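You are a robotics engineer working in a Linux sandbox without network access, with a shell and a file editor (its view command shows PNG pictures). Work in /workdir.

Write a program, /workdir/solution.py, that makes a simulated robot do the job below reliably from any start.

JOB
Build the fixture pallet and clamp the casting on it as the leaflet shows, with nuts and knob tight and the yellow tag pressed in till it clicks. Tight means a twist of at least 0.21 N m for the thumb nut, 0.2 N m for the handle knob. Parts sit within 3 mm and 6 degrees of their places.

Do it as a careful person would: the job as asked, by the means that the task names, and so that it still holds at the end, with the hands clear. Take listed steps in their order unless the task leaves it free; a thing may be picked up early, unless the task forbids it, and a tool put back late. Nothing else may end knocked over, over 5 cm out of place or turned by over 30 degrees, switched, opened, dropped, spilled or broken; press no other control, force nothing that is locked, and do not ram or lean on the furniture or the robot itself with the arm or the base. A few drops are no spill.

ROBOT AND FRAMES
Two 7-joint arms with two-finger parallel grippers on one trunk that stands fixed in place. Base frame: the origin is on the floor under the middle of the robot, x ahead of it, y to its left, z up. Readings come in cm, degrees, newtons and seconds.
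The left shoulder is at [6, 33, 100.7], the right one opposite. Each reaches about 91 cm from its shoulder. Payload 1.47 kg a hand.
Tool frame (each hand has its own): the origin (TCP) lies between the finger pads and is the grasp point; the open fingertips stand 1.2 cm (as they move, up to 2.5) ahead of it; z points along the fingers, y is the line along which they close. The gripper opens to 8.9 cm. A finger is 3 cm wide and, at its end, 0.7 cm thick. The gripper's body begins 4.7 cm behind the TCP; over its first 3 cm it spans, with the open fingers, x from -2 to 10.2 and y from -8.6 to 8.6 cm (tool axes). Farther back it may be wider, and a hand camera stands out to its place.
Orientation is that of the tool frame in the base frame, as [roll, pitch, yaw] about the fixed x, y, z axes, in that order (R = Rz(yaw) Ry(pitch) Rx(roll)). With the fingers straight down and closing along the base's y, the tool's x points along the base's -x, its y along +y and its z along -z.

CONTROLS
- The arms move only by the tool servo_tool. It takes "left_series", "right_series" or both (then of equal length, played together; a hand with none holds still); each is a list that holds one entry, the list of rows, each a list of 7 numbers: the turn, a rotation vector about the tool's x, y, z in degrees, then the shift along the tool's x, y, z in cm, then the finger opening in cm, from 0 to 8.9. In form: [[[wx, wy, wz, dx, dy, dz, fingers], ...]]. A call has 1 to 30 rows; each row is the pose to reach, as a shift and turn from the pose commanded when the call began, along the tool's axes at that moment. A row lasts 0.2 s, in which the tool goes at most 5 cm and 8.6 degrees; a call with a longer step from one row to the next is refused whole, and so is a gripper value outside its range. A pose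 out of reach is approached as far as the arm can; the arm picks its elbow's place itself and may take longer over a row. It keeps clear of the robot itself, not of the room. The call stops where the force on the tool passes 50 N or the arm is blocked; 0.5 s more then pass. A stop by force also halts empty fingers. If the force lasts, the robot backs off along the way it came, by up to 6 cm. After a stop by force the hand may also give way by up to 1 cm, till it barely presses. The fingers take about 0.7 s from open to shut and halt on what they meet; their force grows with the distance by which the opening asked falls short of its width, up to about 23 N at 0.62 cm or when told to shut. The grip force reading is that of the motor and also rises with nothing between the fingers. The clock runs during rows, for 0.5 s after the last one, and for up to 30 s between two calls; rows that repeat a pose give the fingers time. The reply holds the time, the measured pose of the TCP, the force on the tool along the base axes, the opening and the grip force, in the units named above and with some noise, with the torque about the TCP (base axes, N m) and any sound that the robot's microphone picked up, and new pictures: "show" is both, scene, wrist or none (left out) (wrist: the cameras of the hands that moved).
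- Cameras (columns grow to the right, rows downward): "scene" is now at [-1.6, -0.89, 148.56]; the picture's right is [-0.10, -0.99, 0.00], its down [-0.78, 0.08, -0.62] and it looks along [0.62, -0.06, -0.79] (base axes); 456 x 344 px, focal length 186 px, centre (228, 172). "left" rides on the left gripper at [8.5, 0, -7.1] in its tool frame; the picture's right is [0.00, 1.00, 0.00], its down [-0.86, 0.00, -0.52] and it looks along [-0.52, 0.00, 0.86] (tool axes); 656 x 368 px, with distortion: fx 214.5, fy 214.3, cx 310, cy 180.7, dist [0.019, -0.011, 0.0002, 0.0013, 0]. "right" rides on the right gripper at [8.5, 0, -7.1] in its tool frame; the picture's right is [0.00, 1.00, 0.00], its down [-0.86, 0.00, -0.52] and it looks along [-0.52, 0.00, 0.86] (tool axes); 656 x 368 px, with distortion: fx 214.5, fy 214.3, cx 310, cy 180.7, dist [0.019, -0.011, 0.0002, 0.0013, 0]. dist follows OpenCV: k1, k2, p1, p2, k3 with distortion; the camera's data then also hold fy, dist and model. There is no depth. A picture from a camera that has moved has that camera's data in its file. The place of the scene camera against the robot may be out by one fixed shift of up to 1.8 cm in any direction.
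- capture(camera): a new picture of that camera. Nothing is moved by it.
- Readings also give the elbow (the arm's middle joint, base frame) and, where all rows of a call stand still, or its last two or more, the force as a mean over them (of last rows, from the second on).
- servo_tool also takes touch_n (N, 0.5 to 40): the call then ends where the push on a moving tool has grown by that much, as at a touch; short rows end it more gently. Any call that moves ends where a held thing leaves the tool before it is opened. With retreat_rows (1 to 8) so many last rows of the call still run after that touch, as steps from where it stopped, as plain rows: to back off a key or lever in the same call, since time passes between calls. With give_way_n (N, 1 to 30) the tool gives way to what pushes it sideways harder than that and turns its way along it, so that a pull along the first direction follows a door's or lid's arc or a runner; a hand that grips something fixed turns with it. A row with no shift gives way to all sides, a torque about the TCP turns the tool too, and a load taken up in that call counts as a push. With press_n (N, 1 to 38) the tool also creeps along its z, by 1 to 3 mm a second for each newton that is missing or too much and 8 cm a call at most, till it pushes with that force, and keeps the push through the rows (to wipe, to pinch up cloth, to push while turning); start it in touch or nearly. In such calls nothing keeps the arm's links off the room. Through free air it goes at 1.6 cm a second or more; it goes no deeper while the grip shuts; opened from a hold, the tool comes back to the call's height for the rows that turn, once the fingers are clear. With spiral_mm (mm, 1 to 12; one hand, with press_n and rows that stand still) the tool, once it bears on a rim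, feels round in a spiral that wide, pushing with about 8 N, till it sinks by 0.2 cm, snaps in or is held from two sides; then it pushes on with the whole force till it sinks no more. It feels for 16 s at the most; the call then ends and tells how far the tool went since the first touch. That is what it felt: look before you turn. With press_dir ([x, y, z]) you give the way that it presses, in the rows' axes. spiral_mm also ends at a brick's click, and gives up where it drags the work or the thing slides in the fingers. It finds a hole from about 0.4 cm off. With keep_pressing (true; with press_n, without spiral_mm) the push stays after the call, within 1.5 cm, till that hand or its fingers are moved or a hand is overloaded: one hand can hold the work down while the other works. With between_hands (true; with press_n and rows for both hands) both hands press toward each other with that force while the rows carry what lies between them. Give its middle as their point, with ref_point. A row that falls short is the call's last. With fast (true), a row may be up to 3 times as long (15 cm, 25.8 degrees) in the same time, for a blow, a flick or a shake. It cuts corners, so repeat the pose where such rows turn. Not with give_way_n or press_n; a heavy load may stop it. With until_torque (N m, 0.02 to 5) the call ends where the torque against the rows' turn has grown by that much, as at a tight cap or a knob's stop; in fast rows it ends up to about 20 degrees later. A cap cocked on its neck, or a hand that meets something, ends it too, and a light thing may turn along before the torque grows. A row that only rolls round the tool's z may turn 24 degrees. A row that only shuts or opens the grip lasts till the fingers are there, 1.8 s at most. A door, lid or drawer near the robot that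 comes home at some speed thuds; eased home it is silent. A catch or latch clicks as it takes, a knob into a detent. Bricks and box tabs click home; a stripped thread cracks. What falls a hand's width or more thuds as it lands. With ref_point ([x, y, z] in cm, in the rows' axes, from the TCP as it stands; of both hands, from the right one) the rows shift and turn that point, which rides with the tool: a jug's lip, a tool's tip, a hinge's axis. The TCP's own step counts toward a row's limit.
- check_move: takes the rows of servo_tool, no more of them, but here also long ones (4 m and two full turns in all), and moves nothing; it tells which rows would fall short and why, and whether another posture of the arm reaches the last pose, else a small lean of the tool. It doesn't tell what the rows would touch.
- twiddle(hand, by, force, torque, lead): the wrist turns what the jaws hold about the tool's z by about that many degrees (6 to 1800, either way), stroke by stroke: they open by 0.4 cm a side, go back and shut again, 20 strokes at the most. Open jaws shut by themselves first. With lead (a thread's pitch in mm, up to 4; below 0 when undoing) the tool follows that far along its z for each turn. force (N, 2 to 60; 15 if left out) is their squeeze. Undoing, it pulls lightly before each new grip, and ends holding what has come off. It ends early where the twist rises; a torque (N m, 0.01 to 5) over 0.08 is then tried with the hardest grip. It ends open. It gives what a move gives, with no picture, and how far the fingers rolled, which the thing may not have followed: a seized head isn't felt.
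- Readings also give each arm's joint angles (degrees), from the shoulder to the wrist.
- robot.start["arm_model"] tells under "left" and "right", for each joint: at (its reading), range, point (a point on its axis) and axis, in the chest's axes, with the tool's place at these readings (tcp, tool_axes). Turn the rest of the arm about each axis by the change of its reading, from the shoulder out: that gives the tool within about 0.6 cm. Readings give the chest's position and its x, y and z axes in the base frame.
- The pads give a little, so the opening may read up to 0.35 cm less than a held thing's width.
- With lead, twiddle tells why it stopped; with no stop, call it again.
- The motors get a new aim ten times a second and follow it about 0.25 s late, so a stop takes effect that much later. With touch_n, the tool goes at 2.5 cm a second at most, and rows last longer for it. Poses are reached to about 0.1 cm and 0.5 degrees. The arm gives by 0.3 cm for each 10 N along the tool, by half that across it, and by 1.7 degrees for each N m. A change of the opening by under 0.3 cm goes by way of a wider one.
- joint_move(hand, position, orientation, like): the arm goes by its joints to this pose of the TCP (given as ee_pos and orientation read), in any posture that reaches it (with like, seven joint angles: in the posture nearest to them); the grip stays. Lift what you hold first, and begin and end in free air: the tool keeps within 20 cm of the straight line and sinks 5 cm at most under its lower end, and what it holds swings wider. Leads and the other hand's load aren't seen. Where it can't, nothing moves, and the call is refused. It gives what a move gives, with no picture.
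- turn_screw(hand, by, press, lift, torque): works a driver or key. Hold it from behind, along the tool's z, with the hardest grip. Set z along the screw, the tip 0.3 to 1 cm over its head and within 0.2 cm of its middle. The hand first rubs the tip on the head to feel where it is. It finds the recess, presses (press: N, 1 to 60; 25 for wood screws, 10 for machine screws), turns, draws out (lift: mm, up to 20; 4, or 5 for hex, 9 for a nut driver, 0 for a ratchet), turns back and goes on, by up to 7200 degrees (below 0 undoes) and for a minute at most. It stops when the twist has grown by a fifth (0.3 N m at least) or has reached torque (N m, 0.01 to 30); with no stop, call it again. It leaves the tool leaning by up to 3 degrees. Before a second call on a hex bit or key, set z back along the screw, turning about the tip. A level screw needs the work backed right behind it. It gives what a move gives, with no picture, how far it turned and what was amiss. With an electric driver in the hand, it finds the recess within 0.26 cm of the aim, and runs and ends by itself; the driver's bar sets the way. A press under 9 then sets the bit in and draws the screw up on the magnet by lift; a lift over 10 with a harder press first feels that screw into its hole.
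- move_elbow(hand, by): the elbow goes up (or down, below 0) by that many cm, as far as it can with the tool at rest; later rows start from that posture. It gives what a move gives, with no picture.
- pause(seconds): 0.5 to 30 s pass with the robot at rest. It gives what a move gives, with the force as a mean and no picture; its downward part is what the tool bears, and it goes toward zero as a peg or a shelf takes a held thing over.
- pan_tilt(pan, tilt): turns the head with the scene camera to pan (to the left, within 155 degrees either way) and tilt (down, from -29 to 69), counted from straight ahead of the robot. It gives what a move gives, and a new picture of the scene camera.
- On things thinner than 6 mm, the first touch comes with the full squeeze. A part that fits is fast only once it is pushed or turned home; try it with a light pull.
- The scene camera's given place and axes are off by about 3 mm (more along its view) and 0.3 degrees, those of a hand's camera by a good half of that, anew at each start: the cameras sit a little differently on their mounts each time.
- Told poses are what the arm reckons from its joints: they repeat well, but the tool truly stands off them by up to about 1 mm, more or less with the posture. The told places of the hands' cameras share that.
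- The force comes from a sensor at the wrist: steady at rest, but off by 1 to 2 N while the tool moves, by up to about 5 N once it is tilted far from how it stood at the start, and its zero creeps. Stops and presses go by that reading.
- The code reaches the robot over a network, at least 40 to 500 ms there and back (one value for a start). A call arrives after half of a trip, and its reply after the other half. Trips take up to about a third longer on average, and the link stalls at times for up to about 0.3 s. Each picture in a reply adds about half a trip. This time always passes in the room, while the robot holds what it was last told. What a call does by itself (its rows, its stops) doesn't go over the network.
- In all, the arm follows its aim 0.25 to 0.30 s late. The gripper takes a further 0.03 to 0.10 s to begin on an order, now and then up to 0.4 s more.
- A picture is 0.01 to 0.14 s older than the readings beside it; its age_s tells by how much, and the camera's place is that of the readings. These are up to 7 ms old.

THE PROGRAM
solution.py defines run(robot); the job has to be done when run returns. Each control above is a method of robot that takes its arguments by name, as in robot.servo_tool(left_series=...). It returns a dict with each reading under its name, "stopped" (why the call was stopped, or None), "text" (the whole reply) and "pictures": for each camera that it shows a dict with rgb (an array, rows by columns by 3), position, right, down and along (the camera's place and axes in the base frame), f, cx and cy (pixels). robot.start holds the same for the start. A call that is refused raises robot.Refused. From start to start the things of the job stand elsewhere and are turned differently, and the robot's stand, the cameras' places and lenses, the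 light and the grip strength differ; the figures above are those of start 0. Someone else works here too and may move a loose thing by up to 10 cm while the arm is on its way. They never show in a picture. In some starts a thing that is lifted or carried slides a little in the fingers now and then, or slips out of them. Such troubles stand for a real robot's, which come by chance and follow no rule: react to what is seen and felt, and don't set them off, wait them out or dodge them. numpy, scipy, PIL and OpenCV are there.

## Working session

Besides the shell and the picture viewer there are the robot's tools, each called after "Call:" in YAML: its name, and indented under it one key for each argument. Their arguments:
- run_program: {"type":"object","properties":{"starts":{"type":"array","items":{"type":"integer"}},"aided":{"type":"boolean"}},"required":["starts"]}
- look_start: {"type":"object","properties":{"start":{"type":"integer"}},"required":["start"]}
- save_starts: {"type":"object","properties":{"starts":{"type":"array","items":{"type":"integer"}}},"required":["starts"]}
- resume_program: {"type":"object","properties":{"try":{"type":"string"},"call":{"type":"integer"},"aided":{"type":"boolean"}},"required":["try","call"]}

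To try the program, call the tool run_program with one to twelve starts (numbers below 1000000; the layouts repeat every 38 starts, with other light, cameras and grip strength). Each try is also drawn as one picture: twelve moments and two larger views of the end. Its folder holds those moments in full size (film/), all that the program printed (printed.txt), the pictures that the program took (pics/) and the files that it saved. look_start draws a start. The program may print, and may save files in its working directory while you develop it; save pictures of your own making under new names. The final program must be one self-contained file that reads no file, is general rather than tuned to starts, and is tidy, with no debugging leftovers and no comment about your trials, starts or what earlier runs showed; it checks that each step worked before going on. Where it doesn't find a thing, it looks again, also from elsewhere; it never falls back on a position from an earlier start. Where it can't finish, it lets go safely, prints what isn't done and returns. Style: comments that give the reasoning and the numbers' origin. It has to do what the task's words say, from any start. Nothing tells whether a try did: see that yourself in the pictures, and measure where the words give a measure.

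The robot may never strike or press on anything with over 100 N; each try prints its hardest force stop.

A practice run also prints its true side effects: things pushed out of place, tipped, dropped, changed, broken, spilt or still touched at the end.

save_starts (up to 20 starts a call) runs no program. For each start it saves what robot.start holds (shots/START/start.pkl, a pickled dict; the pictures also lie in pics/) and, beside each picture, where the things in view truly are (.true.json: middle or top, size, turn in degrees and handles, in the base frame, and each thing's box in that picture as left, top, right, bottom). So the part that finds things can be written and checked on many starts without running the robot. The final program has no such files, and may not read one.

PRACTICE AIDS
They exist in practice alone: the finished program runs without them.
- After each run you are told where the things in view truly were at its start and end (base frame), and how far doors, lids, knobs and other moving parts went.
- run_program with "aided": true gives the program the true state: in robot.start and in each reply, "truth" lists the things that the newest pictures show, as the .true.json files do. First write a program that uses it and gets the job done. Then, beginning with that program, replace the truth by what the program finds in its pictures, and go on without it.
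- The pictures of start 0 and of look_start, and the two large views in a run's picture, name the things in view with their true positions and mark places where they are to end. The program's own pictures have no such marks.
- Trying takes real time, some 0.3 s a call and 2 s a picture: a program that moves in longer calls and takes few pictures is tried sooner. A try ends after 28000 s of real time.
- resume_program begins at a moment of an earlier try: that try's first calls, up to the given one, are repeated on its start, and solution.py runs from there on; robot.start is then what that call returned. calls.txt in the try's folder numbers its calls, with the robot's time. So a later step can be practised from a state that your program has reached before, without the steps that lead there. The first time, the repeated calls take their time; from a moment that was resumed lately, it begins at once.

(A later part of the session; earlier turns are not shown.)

View /tmp/v.png

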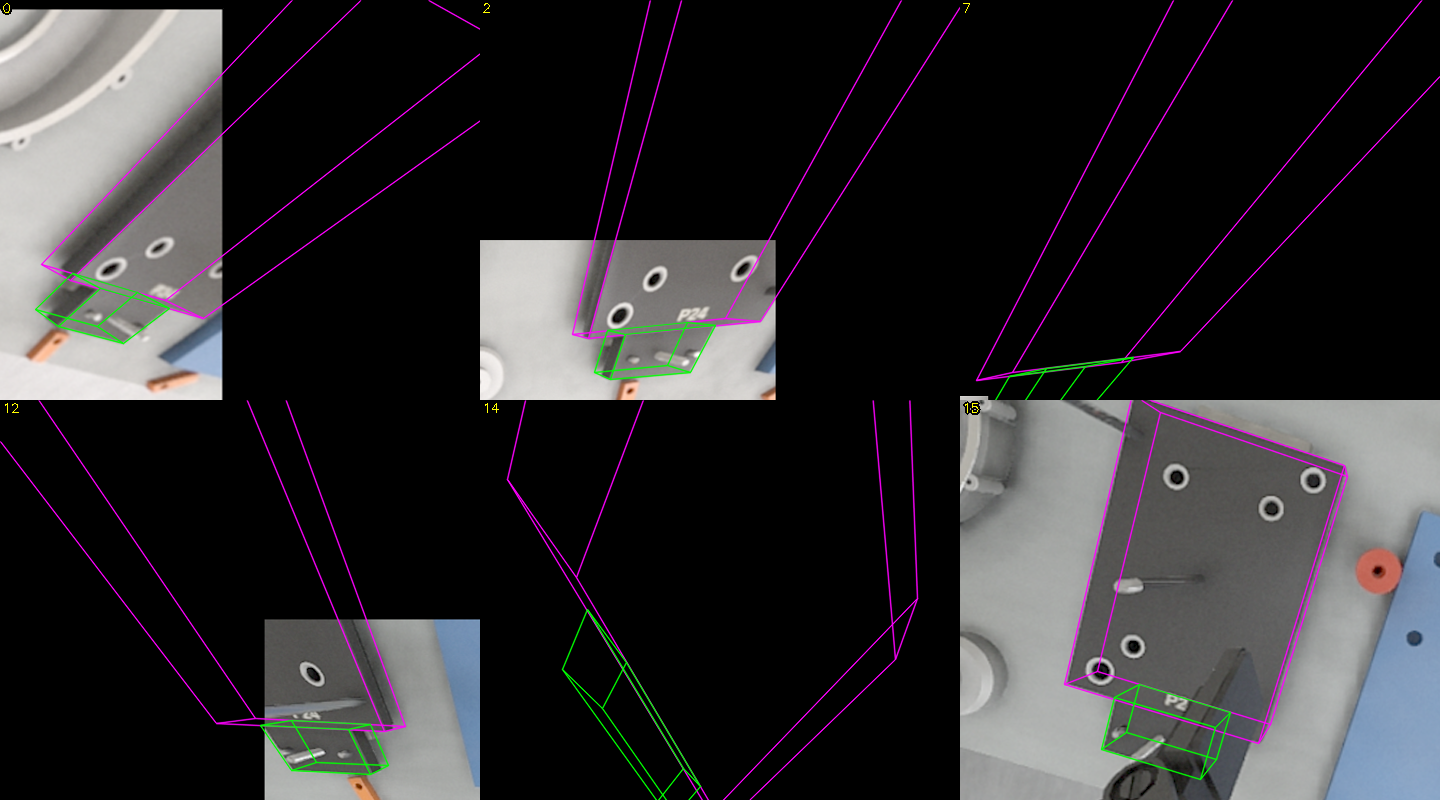

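```bash
cd /workdir; wc -l src/*; cat src/1_base.py src/2_shapes.py
```

```text
   112 src/1_base.py
   128 src/2_shapes.py
   240 src/3_vision.py
    84 src/4_world.py
   346 src/5_find.py
   192 src/6_arm.py
   232 src/7_plan.py
   544 src/8_job.py
  1878 total
"""Builds the fixture pallet and clamps the casting on it, in the leaflet's order.

Lengths are in cm, angles in degrees and forces in N. A pose is a 4 x 4 matrix in the base frame.
"""
import functools
import itertools

import cv2
import numpy as np
from scipy.optimize import least_squares
from scipy.spatial.transform import Rotation, Slerp

# ---------------------------------------------------------------- geometry

X, Y, Z = np.eye(3)
TABLE = 74.0                        # height of the table top
CAMERA = np.array([8.5, 0, -7.1])   # a hand's camera in its tool frame
RANDOM = np.random.default_rng(0)


def unit(v):
    return v / (np.linalg.norm(v, axis=-1, keepdims=True) + 1e-9)


def turn(vector):
    """The rotation matrix (or matrices) for a rotation vector in degrees."""
    return Rotation.from_rotvec(vector, degrees=True).as_matrix()


def turn_of(matrix):
    return Rotation.from_matrix(matrix).as_rotvec(degrees=True)


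def pose(place=(0, 0, 0), axes=np.eye(3)):
    """One pose, or a stack of them if places or axes are stacked."""
    place, axes = np.asarray(place, float), np.asarray(axes, float)
    T = np.zeros(np.broadcast_shapes(place.shape[:-1], axes.shape[:-2]) + (4, 4))
    T[..., :3, :3], T[..., :3, 3], T[..., 3, 3] = axes, place, 1
    return T


def spin(axis, degrees):
    """A pose that only turns."""
    return pose(axes=turn(np.multiply.outer(degrees, axis)))


def inverse(T):
    return np.linalg.inv(T)


def apply(T, points):
    return np.asarray(points) @ np.swapaxes(T[..., :3, :3], -1, -2) + T[..., None, :3, 3]


def angle(a, b):
    return np.degrees(np.arccos(np.clip(np.sum(unit(a) * unit(b), -1), -1, 1)))


def bearing(v):
    return np.degrees(np.arctan2(v[..., 1], v[..., 0]))


def wrap(degrees, period=360):
    return (degrees + period / 2) % period - period / 2


def align(a, b):
    """The shortest rotation vector that takes direction a to b."""
    return unit(np.cross(a, b)) * angle(a, b)[..., None]


def grid(*axes):
    return np.stack(np.meshgrid(*axes, indexing='ij'), -1).reshape(-1, len(axes))


def span(low, high, step):
    return np.linspace(low, high, int(np.ceil((high - low) / step)) + 1)


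def box_points(low, high, step):
    """Points on the faces of a box."""
    points = grid(*[span(a, b, step) for a, b in zip(low, high)])
    return points[(np.isclose(points, low) | np.isclose(points, high)).any(1)]


def circle(radius, z, count, x=0, y=0):
    a = np.arange(count) * 2 * np.pi / count
    return np.c_[x + radius * np.cos(a), y + radius * np.sin(a), np.full(count, z)]


def fingertip(opening):
    """How far the fingertips stand ahead of the TCP: they swing on links 5.5 long, from 2.5 to 1.2."""
    return np.sqrt(5.5 ** 2 - ((opening - 1.7) / 2) ** 2) - 3.0


def gripper_boxes(opening):
    """The hand as boxes (low corner, high corner) in the tool frame, as the other hand's camera shows it."""
    g, t = opening / 2, fingertip(opening)
    finger = [((-1.2, g, t - 0.5), (1.2, g + 0.7, t)),              # the pad's end has cut corners
              ((-1.6, g, t - 1.1), (1.6, g + 0.7, t - 0.4)),
              ((-1.6, g, t - 4.4), (1.6, g + 1.25, t - 1.1)),
              ((-1.7, g, t - 5.6), (1.7, g + 2.7, t - 4.0)),        # knuckle and links
              ((-1.9, min(g, 1.5), -7.0), (1.9, g + 4.3, t - 5.6))]
    mirrored = [((a[0], -b[1], a[2]), (b[0], -a[1], b[2])) for a, b in finger]
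    body = [((-2.3, -5.2, -7.7), (2.3, 5.2, -4.7)),
            ((-3.7, -5.2, -15.0), (3.7, 5.2, -7.7)),
            ((-6.0, -2.5, -15.0), (-3.7, 2.5, -8.4)),               # connector
            ((3.7, -2.5, -14.0), (6.8, 2.5, -9.2)),                 # bracket
            ((6.8, -2.4, -12.3), (11.2, 2.4, -6.5)),                # camera
            ((-4.6, -4.6, -30.0), (4.6, 4.6, -15.0))]               # wrist
    return np.array(finger + mirrored + body)


# ---------------------------------------------------------------- the parts

class Shape:
    """A part's model, about the middle of its bounding box, with z as its axis.

    solids: cylinders (radius, bottom, top) and boxes ((half x, half y), bottom, top).
    rims: circles (radius, z) or (radius, z, x, y) that show as edges.
    inside: points that show the part's colour from any side.
    ball: (radius, z) of a sphere on the axis.  lines: straight edges other than those of the boxes.
    """

    def __init__(self, name, colour, solids, rims, inside, round=True, ball=None, lines=(), step=0.3):
        self.name, self.colour, self.solids, self.round, self.ball = name, colour, solids, round, ball
        self.inside = np.array(inside, float)
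        lines, surface = list(lines), []
        for size, low, high in solids:
            if np.ndim(size):
                corners = grid((-size[0], size[0]), (-size[1], size[1]), (low, high))
                lines += [(a, b) for a, b in itertools.combinations(corners, 2) if (a != b).sum() == 1]
                surface.append(box_points(corners[0], corners[-1], 0.8))
            else:
                # Seen from +x, as facing() arranges, a cylinder's sides lie at +-y.
                lines += [((0, y, low), (0, y, high)) for y in (-size, size) if round]
                surface += [circle(size, z, int(6 + 7 * size)) for z in span(low, high, 0.8)]
                surface += [circle(r, high, int(1 + 7 * r)) for r in np.arange(0, size, 0.9)]
        if ball:
            surface += [circle(ball[0] * np.cos(a), ball[1] + ball[0] * np.sin(a), 10) for a in (0, np.pi / 4, np.pi / 2)]
        self.surface = np.vstack(surface)
        self.radius = np.linalg.norm(self.surface, axis=1).max()
        self.low, self.high = self.surface[:, 2].min(), self.surface[:, 2].max()

        def ring(radius, middle, axes=np.eye(3)):
            points = circle(radius, 0, max(10, int(2 * np.pi * radius / step)))
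            return np.c_[points @ axes.T + middle, np.cross(Z, points) @ axes.T * 2 * np.pi / len(points)]

        # Each row of an outline is a point and the short step along the edge that it stands for.
        edges = [ring(radius, (*(middle or (0, 0)), z)) for radius, z, *middle in rims]
        for a, b in np.array(lines, float):
            n = int(np.ceil(np.linalg.norm(b - a) / step))
            edges.append([(*(a + (b - a) * (i + 0.5) / n), *((b - a) / n)) for i in range(n)])
        edges, outlines = np.vstack(edges), []
        for up, about in grid(np.arange(-90, 91, 6), [0] if round else np.arange(15, 360, 30)):
            towards = turn(Z * about) @ turn(Y * (90 - up))
            rows = np.vstack([edges, ring(ball[0], Z * ball[1], towards)]) if ball else edges
            rays = unit(20 * towards[:, 2] - rows[:, :3]) * np.geomspace(0.15, 6, 14)[:, None, None]
            outlines.append(rows[~self.holds(rows[:, :3] + rays, -0.07).any(0)])
        self.outlines = np.zeros((len(outlines), max(map(len, outlines)), 6), np.float32)
        for padded, rows in zip(self.outlines, outlines):
            padded[:len(rows)] = rows

    def holds(self, points, margin=0):
        """Which points, given in the part's frame, lie inside it."""
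        x, y, z = np.moveaxis(points, -1, 0)
        radius = np.hypot(x, y)
        within = [(z > low - margin) & (z < high + margin) &
                  ((abs(x) < size[0] + margin) & (abs(y) < size[1] + margin) if np.ndim(size) else radius < size + margin)
                  for size, low, high in self.solids]
        return np.any(within + ([np.hypot(radius, z - self.ball[1]) < self.ball[0] + margin] if self.ball else []), 0)

    def facing(self, poses, eye):
        """The poses, with round parts turned to face the eye, and which of the outlines shows from there."""
        local = np.einsum('nij,ni->nj', poses[:, :3, :3], eye - poses[:, :3, 3])
        up = np.round((180 - angle(local, Z)) / 6).astype(int)
        if not self.round:
            return poses, 12 * up + (bearing(local) // 30).astype(int) % 12
        (c, s), turned = unit(local[:, :2] + 1e-6).T[..., None], poses.copy()
        turned[..., 0], turned[..., 1] = c * poses[..., 0] + s * poses[..., 1], c * poses[..., 1] - s * poses[..., 0]
        return turned, up


def rings(radius, *heights):
    return np.vstack([circle(radius, z, 6) for z in heights])


# Colours by log red/green, log blue/green and log brightness against the table. The bounds are wide,
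# since cast and exposure differ from picture to picture.
COLOURS = {
    'red': lambda r, b, v: ramp(r, 0.5, 0.8) * ramp(b, -0.5, -0.35),
    'orange': lambda r, b, v: ramp(r, 0.3, 0.5) * ramp(-b, 0.15, 0.3),
    'yellow': lambda r, b, v: ramp(-b, 0.35, 0.7) * ramp(-r, -0.45, -0.3),
    'brass': lambda r, b, v: ramp(-b, 0.15, 0.35) * ramp(b, -1.15, -0.8) * ramp(-r, -0.45, -0.3),
    'olive': lambda r, b, v: ramp(-b, 0.02, 0.09) * ramp(-v, -0.15, 0.05) * ramp(b, -0.45, -0.3),
    'blue': lambda r, b, v: ramp(b - r, 0.3, 0.55),
    'dark': lambda r, b, v: ramp(-v, 0.35, 0.7),
    'steel': lambda r, b, v: ramp(r - b, -0.9, -0.6) * ramp(b - r, -0.6, -0.35) * ramp(v, -1.2, -0.85),
    'light': lambda r, b, v: ramp(-abs(b - r), -0.45, -0.25) * ramp(v, -0.6, -0.3),
}
BRIGHT = ('red', 'orange', 'yellow', 'brass')

# Sizes as measured with the hand cameras and the finger gap.
POST = Shape('rest post', 'steel', [(1.05, -2.2, 3.3), (0.58, -3.3, -2.2)],
             [(1.0, 3.28), (1.12, -2.15), (0.55, -3.3)], rings(0.4, -1.2, 0.6, 2.4, 3.2))
TAG = Shape('tag', 'yellow', [(1.2, -0.25, 0.85), (0.8, -0.85, -0.25)], [(1.15, 0.83), (1.17, -0.25), (0.78, -0.85)],
            np.vstack([rings(0.7, 0.4), rings(0.1, 0.7)]), step=0.2)
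DATUM = Shape('datum ball', 'dark', [(0.9, -1.6, -0.1), (0.56, -2.7, -1.6), (0.3, -0.1, 1.0)],
              [(0.88, -0.1), (0.88, -1.6), (0.55, -2.68)], rings(0.45, -1.5, -0.9), ball=(0.87, 1.82), step=0.2)
PILLAR = Shape('centre pillar', 'red', [(1.78, -2.3, 2.3)],
               [(r, z) for r in (1.77, 0.46) for z in (-2.28, 2.28)], rings(1.3, -1.8, 0, 1.8))
SPIGOT = Shape('locating spigot', 'light', [(3.95, -1.45, -0.3), (3.5, -0.3, 0.2), (1.7, 0.2, 1.45)],
               [(3.95, -1.45), (3.93, -0.32), (3.5, 0.2), (1.7, 0.2), (1.62, 1.42), (0.37, 1.42), (0.4, -1.45)],
               rings(2.6, 0), step=0.45)
NUT = Shape('thumb nut', 'brass', [(1.38, -0.2, 0.8), (0.82, -0.8, -0.2)],
            [(1.35, 0.72), (1.35, -0.17), (0.8, -0.78), (0.43, 0.76), (0.43, -0.78)],
            np.vstack([rings(1.05, 0.05, 0.55), rings(0.55, -0.55)]), step=0.22)
BLOCK = Shape('handle block', 'olive', [((4.7, 2.4), -1.1, 1.1)],
              [(0.48, z, x, 0) for x in (-3.2, 0, 3.2) for z in (-1.08, 1.08)],
              grid((-4, -1.6, 1.6, 4), (-1.6, 1.6), [0.5]), round=False, step=0.45)
KNOB = Shape('handle knob', 'steel', [(1.35, -0.2, 1.15), (1.0, 1.15, 1.55), (0.92, -1.55, -0.2)],
             [(1.0, 1.52), (1.33, 1.13), (1.32, -0.18), (0.92, -1.55)], rings(0.6, 1.0), step=0.22)
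SLEEVE = Shape('clamp sleeve', 'steel', [(0.9, -4.45, 4.45)],
               [(r, z) for r in (0.89, 0.44) for z in (-4.43, 4.43)], rings(0.4, -3, 0, 2.5))
LUGS = circle(10.3, 1.7, 10)
CASTING = Shape('casting', 'light', [(9.4, -1.7, -1.2)],
                [(10.0, 1.7), (9.1, 1.7), (4.0, -0.8), (4.72, -0.8)] + [(0.28, 1.7, x, y) for x, y, _ in LUGS],
                rings(6.5, -1), round=False, step=0.6)
FINGER = Shape('clamp finger', 'orange', [((2.4, 0.9), -0.5, 0.5)], [(0.45, z, -1.1, 0) for z in (-0.5, 0.5)],
               grid((-2.0, 0, 1, 2.0), (-0.5, 0.5), [0]), round=False, step=0.22)
WASHER = Shape('clamp washer', 'steel', [(1.15, -0.25, 0.25)],
               [(r, z) for r in (1.14, 0.48) for z in (-0.25, 0.25)], rings(0.8, 0), step=0.2)

RACK_HOLES = np.array([[12, 10.5], [4.5, 10.5], [4.5, 3.5], [4.5, -3.5], [4.5, -10.5], [-3, -10.5]])
RACK_PINS = grid((-11.5, 12), (-3.5, -10.5))
RACK = Shape('rack', 'blue', [((15.5, 13.5), -0.8, 0.8)], [(0.72, 0.8, x, y) for x, y in RACK_HOLES],
             grid(span(-14, 14, 4), span(-12, 12, 4), [0.8]), round=False, step=1.0)
LEAFLET = Shape('leaflet', 'light', [((15.4, 21), -0.05, 0.05)], [],
                grid((-14.5, -4.8, 13), span(-20.5, 20.5, 4), [0]), round=False, step=1.5)
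```

```bash
cd /workdir; cat src/6_arm.py src/7_plan.py
```

```text
# ---------------------------------------------------------------- the arms

SHOULDERS = {'left': np.array([6, 33, 100.7]), 'right': np.array([6, -33, 100.7])}
DOWN = np.diag([-1., 1., -1.])      # the tool pointing straight down
OPEN = 8.9


class Mishap(Exception):
    """Something went wrong that looking again and another try may mend."""


def posture(side, T):
    """For tool poses, with the elbow up: the wrist's distance from the shoulder, its bend and its roll.

    The lengths are those of robot.start['arm_model']: upper arm 35.1, forearm 29.8 (cranked by 12.7 degrees),
    and the tool 24.7 ahead of the wrist and 7.6 beside it.
    """
    z = T[..., :3, 2]
    flange = T[..., :3, 3] - 24.7 * z - SHOULDERS[side]
    beside = unit((flange + 20 * z) * (1, 1, 0))
    for _ in range(6):
        wrist = flange - 7.6 * beside
        distance = np.linalg.norm(wrist, axis=-1, keepdims=True)
        corner = np.arccos(np.clip((35.1 ** 2 + distance ** 2 - 29.8 ** 2) / (2 * 35.1 * distance), -1, 1))
        slope = np.arcsin(wrist[..., 2:] / distance) - corner - np.radians(12.7)
        forearm = unit(wrist * (1, 1, 0)) * np.cos(slope) + Z * np.sin(slope)
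        beside = unit(forearm - np.sum(forearm * z, -1, keepdims=True) * z)
    return distance[..., 0], angle(forearm, z), bearing(np.einsum('...i,...ij->...j', beside, T[..., :3, :3]))


def strain(side, T):
    """0 for easy tool poses, rising towards the stretched arm, the straight wrist and the roll's stops; inf beyond."""
    distance, bend, roll = posture(side, T)
    behind = T[..., 0, 3] - 24.7 * T[..., 0, 2]      # how far the wrist stays from the trunk
    possible = (distance < 63) & (distance > 17) & (bend > 18) & (bend < 150) & (abs(roll) < 166) & (behind > 20)
    cost = 1.5 * ramp(distance, 58, 63) ** 2 + ramp(-bend, -38, -18) ** 2 + 0.5 * ramp(abs(roll), 130, 166) ** 2 \
        + ramp(-distance, -24, -17) + ramp(-behind, -26, -20)
    return np.where(possible, cost, np.inf)


def reaching(side, place, lean, roll):
    """Tool axes that lean outwards from the shoulder; at a roll of 0 the camera is on the far side."""
    outwards = bearing(place - SHOULDERS[side])
    return turn(Z * outwards) @ turn(np.multiply.outer(lean, -Y)) @ turn(np.multiply.outer(np.add(roll, 180), Z)) @ DOWN


def raised(T, by):
    return pose(T[..., :3, 3] + np.multiply.outer(by, Z), T[..., :3, :3])


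def difference(a, b):
    """The distance and the angle between poses."""
    cosine = (np.sum(a[..., :3, :3] * b[..., :3, :3], (-1, -2)) - 1) / 2
    return np.linalg.norm(a[..., :3, 3] - b[..., :3, 3], axis=-1), np.degrees(np.arccos(np.clip(cosine, -1, 1)))


def paced(waypoints, step=4.5, swing=8.0, ease=True):
    """One pose a row along the waypoints, at most step and swing apart; with ease it starts and ends slowly."""
    waypoints = np.array(waypoints)
    distance, turned = difference(waypoints[:-1], waypoints[1:])
    times = np.r_[0, np.cumsum(np.maximum(distance / step, turned / swing) + 1e-6)]
    shares = np.ones(int(np.ceil(times[-1] + (1.2 if ease and times[-1] > 0.4 else 0))))
    shares[[0, -1]] = 0.4 if ease else 1
    when = np.minimum(np.cumsum(shares) / shares.sum() * times[-1], times[-1])
    places = np.transpose([np.interp(when, times, waypoints[:, i, 3]) for i in range(3)])
    return pose(places, Slerp(times, Rotation.from_matrix(waypoints[:, :3, :3]))(when).as_matrix())


def follow(paths, **options):
    """Moves arms together, each along its poses, in as few calls as the limits on rows allow."""
    length = max(map(len, paths.values()))
    paths = {arm: np.concatenate([path, path[[-1] * (length - len(path))]]) for arm, path in paths.items()}
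    show, done = options.pop('show', 'none'), 0
    while done < length:
        rows = {arm: arm.rows(path[done:done + 30]) for arm, path in paths.items()}
        # Towards half a turn, rotation vectors run faster than the tool turns.
        steps = np.max([np.linalg.norm(np.diff(r[:, :3], axis=0), axis=1) for r in rows.values()], 0)
        count = 1 + np.argmax(np.r_[steps, 9] > 8.5)
        reply = next(iter(paths)).robot.servo_tool(
            **{arm.side + '_series': [r[:count].tolist()] for arm, r in rows.items()},
            show=show if done + count == length else 'none', **options)
        for arm, path in paths.items():
            arm.read(reply)
            if not reply['stopped']:
                arm.aim = path[done + count - 1]
            elif 'touch_n' in options or 'until_torque' in options:     # the aim stays on the way, as far as the tool got
                way = paced([arm.aim, *path[done:done + count]], 0.02, 0.3, False)
                arm.aim = way[np.dot((1, 0.03), difference(way, arm.at)).argmin()]
            else:
                arm.aim = arm.at
        if reply['stopped']:
            break
        done += count
    return reply


class Arm:
    """at is the tool's measured pose and aim the pose last asked for; they differ where the tool bears on something."""

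    def __init__(self, robot, side):
        self.robot, self.side = robot, side
        self.mount, self.error = np.eye(4), np.zeros(3)     # from the calibration
        self.opening = OPEN
        self.held = self.hold = self.width = None           # the thing in the hand, its pose in the tool frame, the gap
        self.heard = ''
        self.read(robot.start)
        self.aim = self.at

    def read(self, reply):
        place, orientation, self.force, self.torque, self.gap, joints = (
            np.array(reply[f'{self.side}_{name}'], float)
            for name in ('ee_pos', 'orientation', 'force', 'torque', 'finger_gap', 'joint angles'))
        self.at = pose(place - self.error, Rotation.from_euler('xyz', orientation, degrees=True).as_matrix())
        self.roll = joints[6] if self.side == 'left' else -joints[6]
        self.reply = reply
        self.heard += ' '.join(line for line in reply['text'].lower().splitlines() if line.startswith('heard'))

    def rows(self, poses):
        local = inverse(self.aim) @ poses
        return np.c_[turn_of(local[:, :3, :3]), local[:, :3, 3], np.full(len(poses), self.opening)]

    def view(self):
        """The picture of the last reply, or a new one."""
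        pictures = self.reply.get('pictures') or {}
        picture = pictures.get(self.side) or self.robot.capture(camera=self.side)['pictures'][self.side]
        view = View(picture, self.mount, float(self.gap))
        view.told[:3, 3] -= self.error
        return view

    def way_to(self, goal):
        """Poses about 2 cm apart from here to goal, turning the way round that the wrist's stops allow."""
        ends = np.array([self.at, goal])
        leans = align(-Z, ends[:, :3, 2])
        yaws = bearing((turn(-leans) @ ends[:, :3, :3] @ DOWN)[:, :, 0])
        swept = np.diff(bearing(ends[:, :3, 3] - SHOULDERS[self.side]))[0] + posture(self.side, goal)[2] - self.roll
        yaws[1] = yaws[0] + swept + wrap(yaws[1] - yaws[0] - swept)
        t = np.linspace(0, 1, 2 + int(max(difference(*ends)[0] / 2, abs(yaws[1] - yaws[0]) / 6, difference(*ends)[1] / 4)))
        mix = np.c_[1 - t, t]
        return pose(mix @ ends[:, :3, 3], turn(mix @ leans) @ turn(np.outer(mix @ yaws, Z)) @ DOWN)

    def line(self, goal, step=3.0, swing=8.0, **options):
        """Straight to goal, starting from the pose last asked for. Tells whether it was stopped."""
        return bool(follow({self: paced([self.aim, goal], step, swing, 'touch_n' not in options)}, **options)['stopped'])

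    def settle(self, goal):
        """In free air: brings the measured pose to goal. The servo scatters by 0.06 cm, so finer tries gain nothing."""
        for within in (0.05, 0.14, 0.2):
            distance, turned = difference(self.at, goal)
            self.aim = self.at
            if distance < within and turned < 7 * within:
                return
            if self.line(goal, 1.5, 4.0):
                raise Mishap(f'the {self.side} hand met something')
        if difference(self.at, goal)[0] > 0.25:
            raise Mishap(f'the {self.side} arm does not get there')

    def grip(self, opening, **options):
        self.opening = opening
        follow({self: np.array([self.aim])}, **options)

    def lower(self, height, force=5, step=0.3):
        """Lowers the tool to that height or till it bears on something; returns how far above the height it stays.

        The moving sensor gives false touches, and a chamfer first feels like a stop. So it goes on, from where it
        was pushed aside to, for as long as it gains depth.
        """
        for tries in range(8):
            before = self.at[2, 3]
            place = self.at[:2, 3] if tries else self.aim[:2, 3]
            stopped = self.line(pose((*place, height - 0.08), self.aim[:3, :3]), step, touch_n=force)
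            if not stopped or self.at[2, 3] < height + 0.1 or before - self.at[2, 3] < 0.06:
                break
        return self.at[2, 3] - height

    def swivel(self, middle, degrees, sink=0.0, pace=24.0, **options):
        """Turns the tool clockwise about the vertical through middle. Returns how far it got, and whether it was stopped."""
        start = self.aim
        if angle(start[:3, 2], -Z) < 0.7 and np.linalg.norm((start[:3, 3] - middle)[:2]) < 0.02 and not sink:
            # Rows that only roll may be three times as long as others.
            angles, roll = np.linspace(0, degrees, 1 + int(np.ceil(abs(degrees) / pace)))[1:], self.roll
            rows = [[0, 0, float(a), 0, 0, 0, self.opening] for a in angles]
            self.read(self.robot.servo_tool(**{self.side + '_series': [rows]}, **options))
            turned = roll - self.roll if self.reply['stopped'] else degrees
            self.aim = start @ spin(Z, turned)
        else:
            shares = np.linspace(0, 1, 1 + int(np.ceil(abs(degrees) / min(pace, 8))))[1:]
            path = pose(middle - np.outer(shares, sink * Z)) @ spin(Z, -degrees * shares) @ pose(-middle) @ start
            follow({self: path}, **options)
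            turned = degrees * shares[difference(path, self.aim)[1].argmin()]
        return turned, bool(self.reply['stopped'])


# ---------------------------------------------------------------- ways to hold and move a part

RIM = spin(Z, 18) @ pose((9.55, 0, 0)) @ spin(Z, -90)      # the casting's wall midway between two lugs, y pointing out
# Where the pads may press: a frame whose y is the closing line, the width there, and the stretch along its z.
HANDLES = {
    POST: [(pose(), 2.1, -1.7, 3.3)],
    TAG: [(pose(), 2.4, -0.25, 0.85)],
    DATUM: [(pose(), 1.8, -1.6, -0.1)],
    PILLAR: [(pose(), 3.55, -2.3, 2.3)],
    SPIGOT: [(pose(), 3.4, 0.25, 1.45), (pose(), 7.9, -1.45, -0.3)],
    NUT: [(pose(), 2.75, -0.2, 0.8)],
    BLOCK: [(pose(), 4.8, -1.1, 1.1)],
    KNOB: [(pose(), 2.7, -0.2, 1.15)],
    SLEEVE: [(pose(), 1.8, -4.45, 4.45)],
    CASTING: [(RIM, 1.6, -0.6, 1.7), (RIM @ spin(Z, 180), 1.6, -0.6, 1.7)],
    FINGER: [(spin(Z, a), 4.8 if a % 180 else 1.8, -0.5, 0.5) for a in (0, 90, 180, 270)],
    WASHER: [(pose(), 2.3, -0.25, 0.25)],
}
REVERSIBLE = (PILLAR, SLEEVE, WASHER, FINGER, BLOCK)       # the same either way up
SAGGING = RIM @ spin(X, -17) @ inverse(RIM)     # the casting hangs down by about 17 degrees from a grip on its rim
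CLEARANCE = 0.35    # between each open pad and the part, at the least; twice that where there is room
HOP = 2.5           # what it costs to put a part down and grip it anew, against a cost of about 1 for an awkward pose
SIDES = list(SHOULDERS)


@functools.cache
def hand_points(width, opening, step=2.6):
    """Points on the hand as it closes from opening to width: on the pads' edges, and step apart on the rest."""
    boxes = np.array([gripper_boxes(opening), gripper_boxes(width)])
    boxes = np.stack([boxes[:, :, 0].min(0), boxes[:, :, 1].max(0)], 1)
    pads = [p[(np.isclose(p, low) | np.isclose(p, high)).sum(1) > 1]
            for low, high in boxes[[0, 1, 2, 5, 6, 7]] for p in [box_points(low, high, 0.8)]]
    rest = [box_points(low, high, step * (1.3 if high[2] < -14 else 1)) for low, high in boxes[[3, 4, *range(8, len(boxes))]]]
    return [np.vstack(points).astype(np.float32) for points in (pads, rest)]


@functools.cache
def grips(shape):
    """All useful tool poses in the part's frame, with the width gripped and a cost that falls as the hold gets firmer.

    The tool may be pitched about the closing line, and the pads may sit off the middle to get by a neighbour.
    """
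    poses, widths, costs = [], [], []
    for frame, width, low, high in HANDLES[shape]:
        tip, half = fingertip(width), (high - low) / 2
        pitches = [0] if shape is CASTING else np.arange(-90, 91, 15) if shape in REVERSIBLE else np.arange(-180, 180, 15)
        asides = [0] if shape is CASTING else np.arange(-3, 4) * 0.6 if half > 2 else np.arange(-2, 3) * 0.5
        pitch, aside, depth = grid(pitches, asides, np.arange(min(0.1, 1.5 - half), max(1.4, half), 0.3 if half > 1 else 0.2)).T
        T = pose(Z * (low + half), turn(np.outer(pitch, Y)) @ DOWN) @ pose(np.c_[aside, 0 * aside, depth - tip])
        x, _, z = np.moveaxis(apply(inverse(T), np.outer(span(low, high, 0.05), Z)), -1, 0)
        inward = np.minimum.reduce([tip - z, 4.3 - tip + z, 1.6 - abs(x), 0.7 * (1.2 + tip - z - abs(x))])
        touching, safely = ((inward > margin).mean(1) * 2 * half for margin in (0.05, 0.4))
        T = frame @ T
        free = ~shape.holds(apply(T, np.vstack(hand_points(width + 0.5, width + 0.5))), 0.1).any(1)
        good = (touching >= min(1.3 * half, 1.6)) & (free | (shape is CASTING))
        poses += list(T[good])
        widths += [width] * good.sum()
        costs += list((2.4 * np.maximum(1 - (touching + safely) / 2 / min(2 * half, 3.4), 0) ** 1.5 + 0.35 * abs(aside))[good])
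    return np.array(poses), np.array(widths), np.array(costs)


def variants(shape, T):
    """The poses in which the part looks the same as at T. For a tilted round part one of them has its y level."""
    if shape.round:
        level = np.cross(Z, T[:3, 2]) if abs(T[2, 2]) < 0.9999 else np.cross(T[:3, 2], X)
        T = pose(T[:3, 3], np.transpose([np.cross(unit(level), T[:3, 2]), unit(level), T[:3, 2]]))
    poses = T @ spin(Z, np.arange(0, 360, 15 if shape.round else RESTS[shape][0][1]))
    return np.concatenate([poses, poses @ spin(X, 180)]) if shape in REVERSIBLE else poses


class Obstacles:
    """A height map. What clears it at a pose also clears it all the way straight up."""

    def __init__(self, heights):
        self.heights, self.widened = heights, {}

    def top(self, points, width):
        """The highest thing within width of each point."""
        if width not in self.widened:
            disc = cv2.getStructuringElement(cv2.MORPH_ELLIPSE, (2 * round(width / CELL) + 1,) * 2)
            self.widened[width] = cv2.dilate(self.heights, disc).ravel()
        i, j = (points[..., 0] / CELL + 0.5).astype(np.int32), (points[..., 1] / CELL + 100 / CELL + 0.5).astype(np.int32)
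        return self.widened[width].take(i * self.heights.shape[1] + j, mode='clip')

    def room(self, tools, points, width):
        points = apply(tools.astype(np.float32), points)
        return (points[..., 2] - self.top(points, width)).min(-1)

    def cost(self, tools, width):
        """0 where the hand has room to spare, more where it is tight, inf where it would touch."""
        cost = np.zeros(len(tools))
        pads, coarse = hand_points(width, width + 2 * CLEARANCE)
        fine = hand_points(width, width + 2 * CLEARANCE, 1.3)[1]
        # The room asked for sideways also bridges the gaps between the points.
        for few, spare, many, beside, below in ((pads, 0.8, pads, 0.2, 0.12), (coarse, 2.0, fine, 0.6, 0.4)):
            for chunk in np.array_split(np.flatnonzero(np.isfinite(cost)), len(cost) // 1000 + 1):
                tight = chunk[self.room(tools[chunk], few, spare) < below + 0.08]
                cost[tight] += np.where(self.room(tools[tight], few, beside) < below, np.inf, 0.4)
                tight = tight[np.isfinite(cost[tight])] if many is not few else tight[:0]
                cost[tight[self.room(tools[tight], many, beside) < below]] = np.inf
        return cost

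    def lifts(self, tools, opening, load=None):
        """By how much each pose has to rise for the hand and its load to travel freely.

        That is 2 cm clear all round, and always over a standing sleeve, in case something was moved unseen.
        """
        points = np.vstack(hand_points(opening, opening) + ([] if load is None else [load]))
        points = apply(tools, points)
        return np.maximum(np.maximum(self.top(points, 2.4), TABLE + 9) + 2 - points[..., 2], 0).max(-1)


def handling(shape, poses, obstacles, lift, usable=True):
    """What it costs [arm, pose, grip] to have the hand on a part at each of the poses, and lift higher up."""
    holds, widths, _ = grips(shape)
    upright, askew = -poses[:, 2, :3] @ holds[:, :3, 2].T, abs(poses[:, 2, :3] @ holds[:, :3, 1].T)
    # The hand comes straight down with a finger on either side, so the closing line has to be about level.
    p, g = np.nonzero((upright > np.cos(np.radians(62))) & (askew < 0.36) & usable)
    tools = poses[p] @ holds[g]
    cost = np.array([np.maximum(strain(side, tools), strain(side, raised(tools, lift))) for side in SIDES])
    cost += 0.7 * (angle(tools[:, :3, 2], -Z) / 45) ** 1.5 + 3 * askew[p, g]
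    for width in set(widths):
        some = np.flatnonzero(np.isfinite(cost).any(0) & (widths[g] == width))
        cost[:, some] += obstacles.cost(tools[some], width)
    table = np.full((2, len(poses), len(holds)), np.inf, np.float32)
    table[:, p, g] = cost
    return table


def room_to_turn(table):
    """For a table over a round part's variants: through how many of them each hold can go on clockwise."""
    free = np.isfinite(table)
    return np.cumprod([np.roll(free, k, 1) for k in range(table.shape[1])], 0).sum(0) - 1


class Plan:
    """One pick and place: which hand takes which thing how, and where it puts it."""

    def __init__(self, cost, thing, side, start, grip, goal, final):
        holds, widths, _ = grips(thing.shape)
        self.cost, self.thing, self.side, self.goal, self.final = cost, thing, side, goal, final
        self.grasp, self.hold, self.width = start @ holds[grip], inverse(holds[grip]), widths[grip]


class Planner:
    """Finds the cheapest way to bring a part to a seat, if need be by way of free spots where it is gripped anew."""

    def __init__(self, world, arms, shape, seat, lift, screwed=False):
        self.world, self.arms, self.shape = world, arms, shape
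        self.seat, self.lift, self.screwed = seat, lift, screwed
        if seat is not None:
            self.goals = variants(shape, seat)
            # The casting is level only if the hand leans by as much as it sags.
            sag = SAGGING if shape is CASTING else np.eye(4)
            self.at_goal = handling(shape, self.goals @ sag, Obstacles(world.heights()), lift)
            if screwed:     # the thread has to catch before the fingers can let go
                room = room_to_turn(self.at_goal)
                self.at_goal += np.where(room < 4, np.inf, 1.5 * np.maximum(1 - room / 16, 0))

    def at_start(self, thing):
        starts = variants(self.shape, thing.pose)
        table = handling(self.shape, starts, Obstacles(self.world.heights([thing])), 11)
        for k, side in enumerate(SIDES):    # other things being equal, the hand stays as it is
            p, g = np.nonzero(np.isfinite(table[k]))
            distance, turned = difference(starts[p] @ grips(self.shape)[0][g], self.arms[side].at)
            table[k, p, g] += 0.3 * ramp(turned, 0, 60) + turned / 900 + distance / 300
        return starts, table + grips(self.shape)[2]

    def direct(self, thing):
        starts, table = self.at_start(thing)
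        # A nut that was found leaning may sit askew in the fingers, and would then not take the thread.
        total = table + self.at_goal.min(1, keepdims=True) + (2 * HOP if thing.leaning and self.screwed else 0)
        k, p, g = np.unravel_index(total.argmin(), total.shape)
        return Plan(total.min(), thing, SIDES[k], starts[p], g, self.goals[self.at_goal[k, :, g].argmin()], True)

    def spots(self, thing, count=7):
        """Free level places for the part, spread out, that are easy for both arms."""
        world, obstacles = self.world, Obstacles(self.world.heights([thing]))
        places = apply(world.pallet, grid(span(-22, 15, 1.5), span(-50, 50, 1.5), [0]))
        places[:, 2] = world.floor(places)
        size = round(self.shape.radius + 0.8, 1)
        rims = places[:, None] + circle(size, 0, 8)
        good = world.on_table(places, size + 2) & (places[:, 2] < PLATE - 1) & (np.ptp(world.floor(rims), axis=1) < 0.1)
        good &= obstacles.top(places, size) < places[:, 2] + 0.1
        if world.rack is not None:
            good &= np.linalg.norm(places[:, None, :2] - world.on_rack(RACK_HOLES)[:, :2], axis=2).min(1) > size + 0.5
        if thing.pose is not None and self.seat is None:
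            good &= np.linalg.norm(places - thing.place, axis=1) > 10
        places = places[good]
        away = np.array([np.linalg.norm((places - shoulder)[:, :2], axis=1) for shoulder in SHOULDERS.values()])
        cost = ramp(away.max(0), 60, 90) * 3 + ramp(-away.min(0), -36, -24)
        cost += sum(0.4 * (obstacles.top(places, width) > places[:, 2] + 2) for width in (4.0, 6.0))
        chosen = []
        while len(chosen) < count and np.isfinite(cost).any():
            chosen.append(places[cost.argmin()])
            cost[np.linalg.norm(places - chosen[-1], axis=1) < 7] = np.inf
        return chosen, obstacles

    def roundabout(self, thing):
        """The first move of the best way with up to two stops; without a seat, just a move to a free spot."""
        shape, grip_costs = self.shape, grips(self.shape)[2]
        starts, table = self.at_start(thing)
        spots, obstacles = self.spots(thing)
        rests = [UPRIGHT] if shape not in (SLEEVE, POST, DATUM) or thing.pose[2, 2] > 0.9 else []
        if abs(thing.pose[2, 2]) < 0.9 or (thing.pose[2, 2] < 0 and shape not in REVERSIBLE) or shape in (POST, DATUM, SLEEVE):
            rests += [turn(Z * yaw) @ LYING for yaw in range(0, 360, 45) if shape.round and shape not in (SPIGOT, WASHER)]
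        stops = [variants(shape, raised(pose(spot, axes), -(shape.surface @ axes.T)[:, 2].min())) for spot in spots for axes in rests]
        if not stops or not np.isfinite(table).any():
            return Plan(np.inf, thing, SIDES[0], starts[0], 0, None, False)
        to_go = self.at_goal.min(1) if self.seat is not None else np.full((2, len(grip_costs)), np.inf)
        usable = np.isfinite(table).any((0, 1)) | np.isfinite(to_go).any(0)
        usable &= grip_costs <= np.percentile(grip_costs[usable], 60) + 0.2
        at_stops = handling(shape, np.concatenate(stops), obstacles, 11, usable).reshape(2, len(stops), len(starts), -1)
        best = at_stops.min(2)
        # Standing on a thin stem is shaky.
        extra = HOP + np.array([1.5 * (shape in (POST, DATUM, SLEEVE) and stop[0, 2, 2] > 0.9) for stop in stops])
        values = extra + (best + (to_go + grip_costs)[:, None]).min((0, 2)) if self.seat is not None else extra
        onward = (best + values[:, None]).min(1)
        values = np.minimum(values, extra + (best + (onward + grip_costs)[:, None]).min((0, 2)))
        onward = best + values[:, None]
        total = table + onward.min(1, keepdims=True)
        k, p, g = np.unravel_index(total.argmin(), total.shape)
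        stop = onward[k, :, g].argmin()
        return Plan(total.min(), thing, SIDES[k], starts[p], g, stops[stop][at_stops[k, stop, :, g].argmin()], False)

    def best(self, things):
        plans = [self.direct(thing) for thing in things] if self.seat is not None else []
        if min([plan.cost for plan in plans] + [np.inf]) > HOP + 2:
            plans += [self.roundabout(thing) for thing in things]
        return min(plans, key=lambda plan: plan.cost)
```

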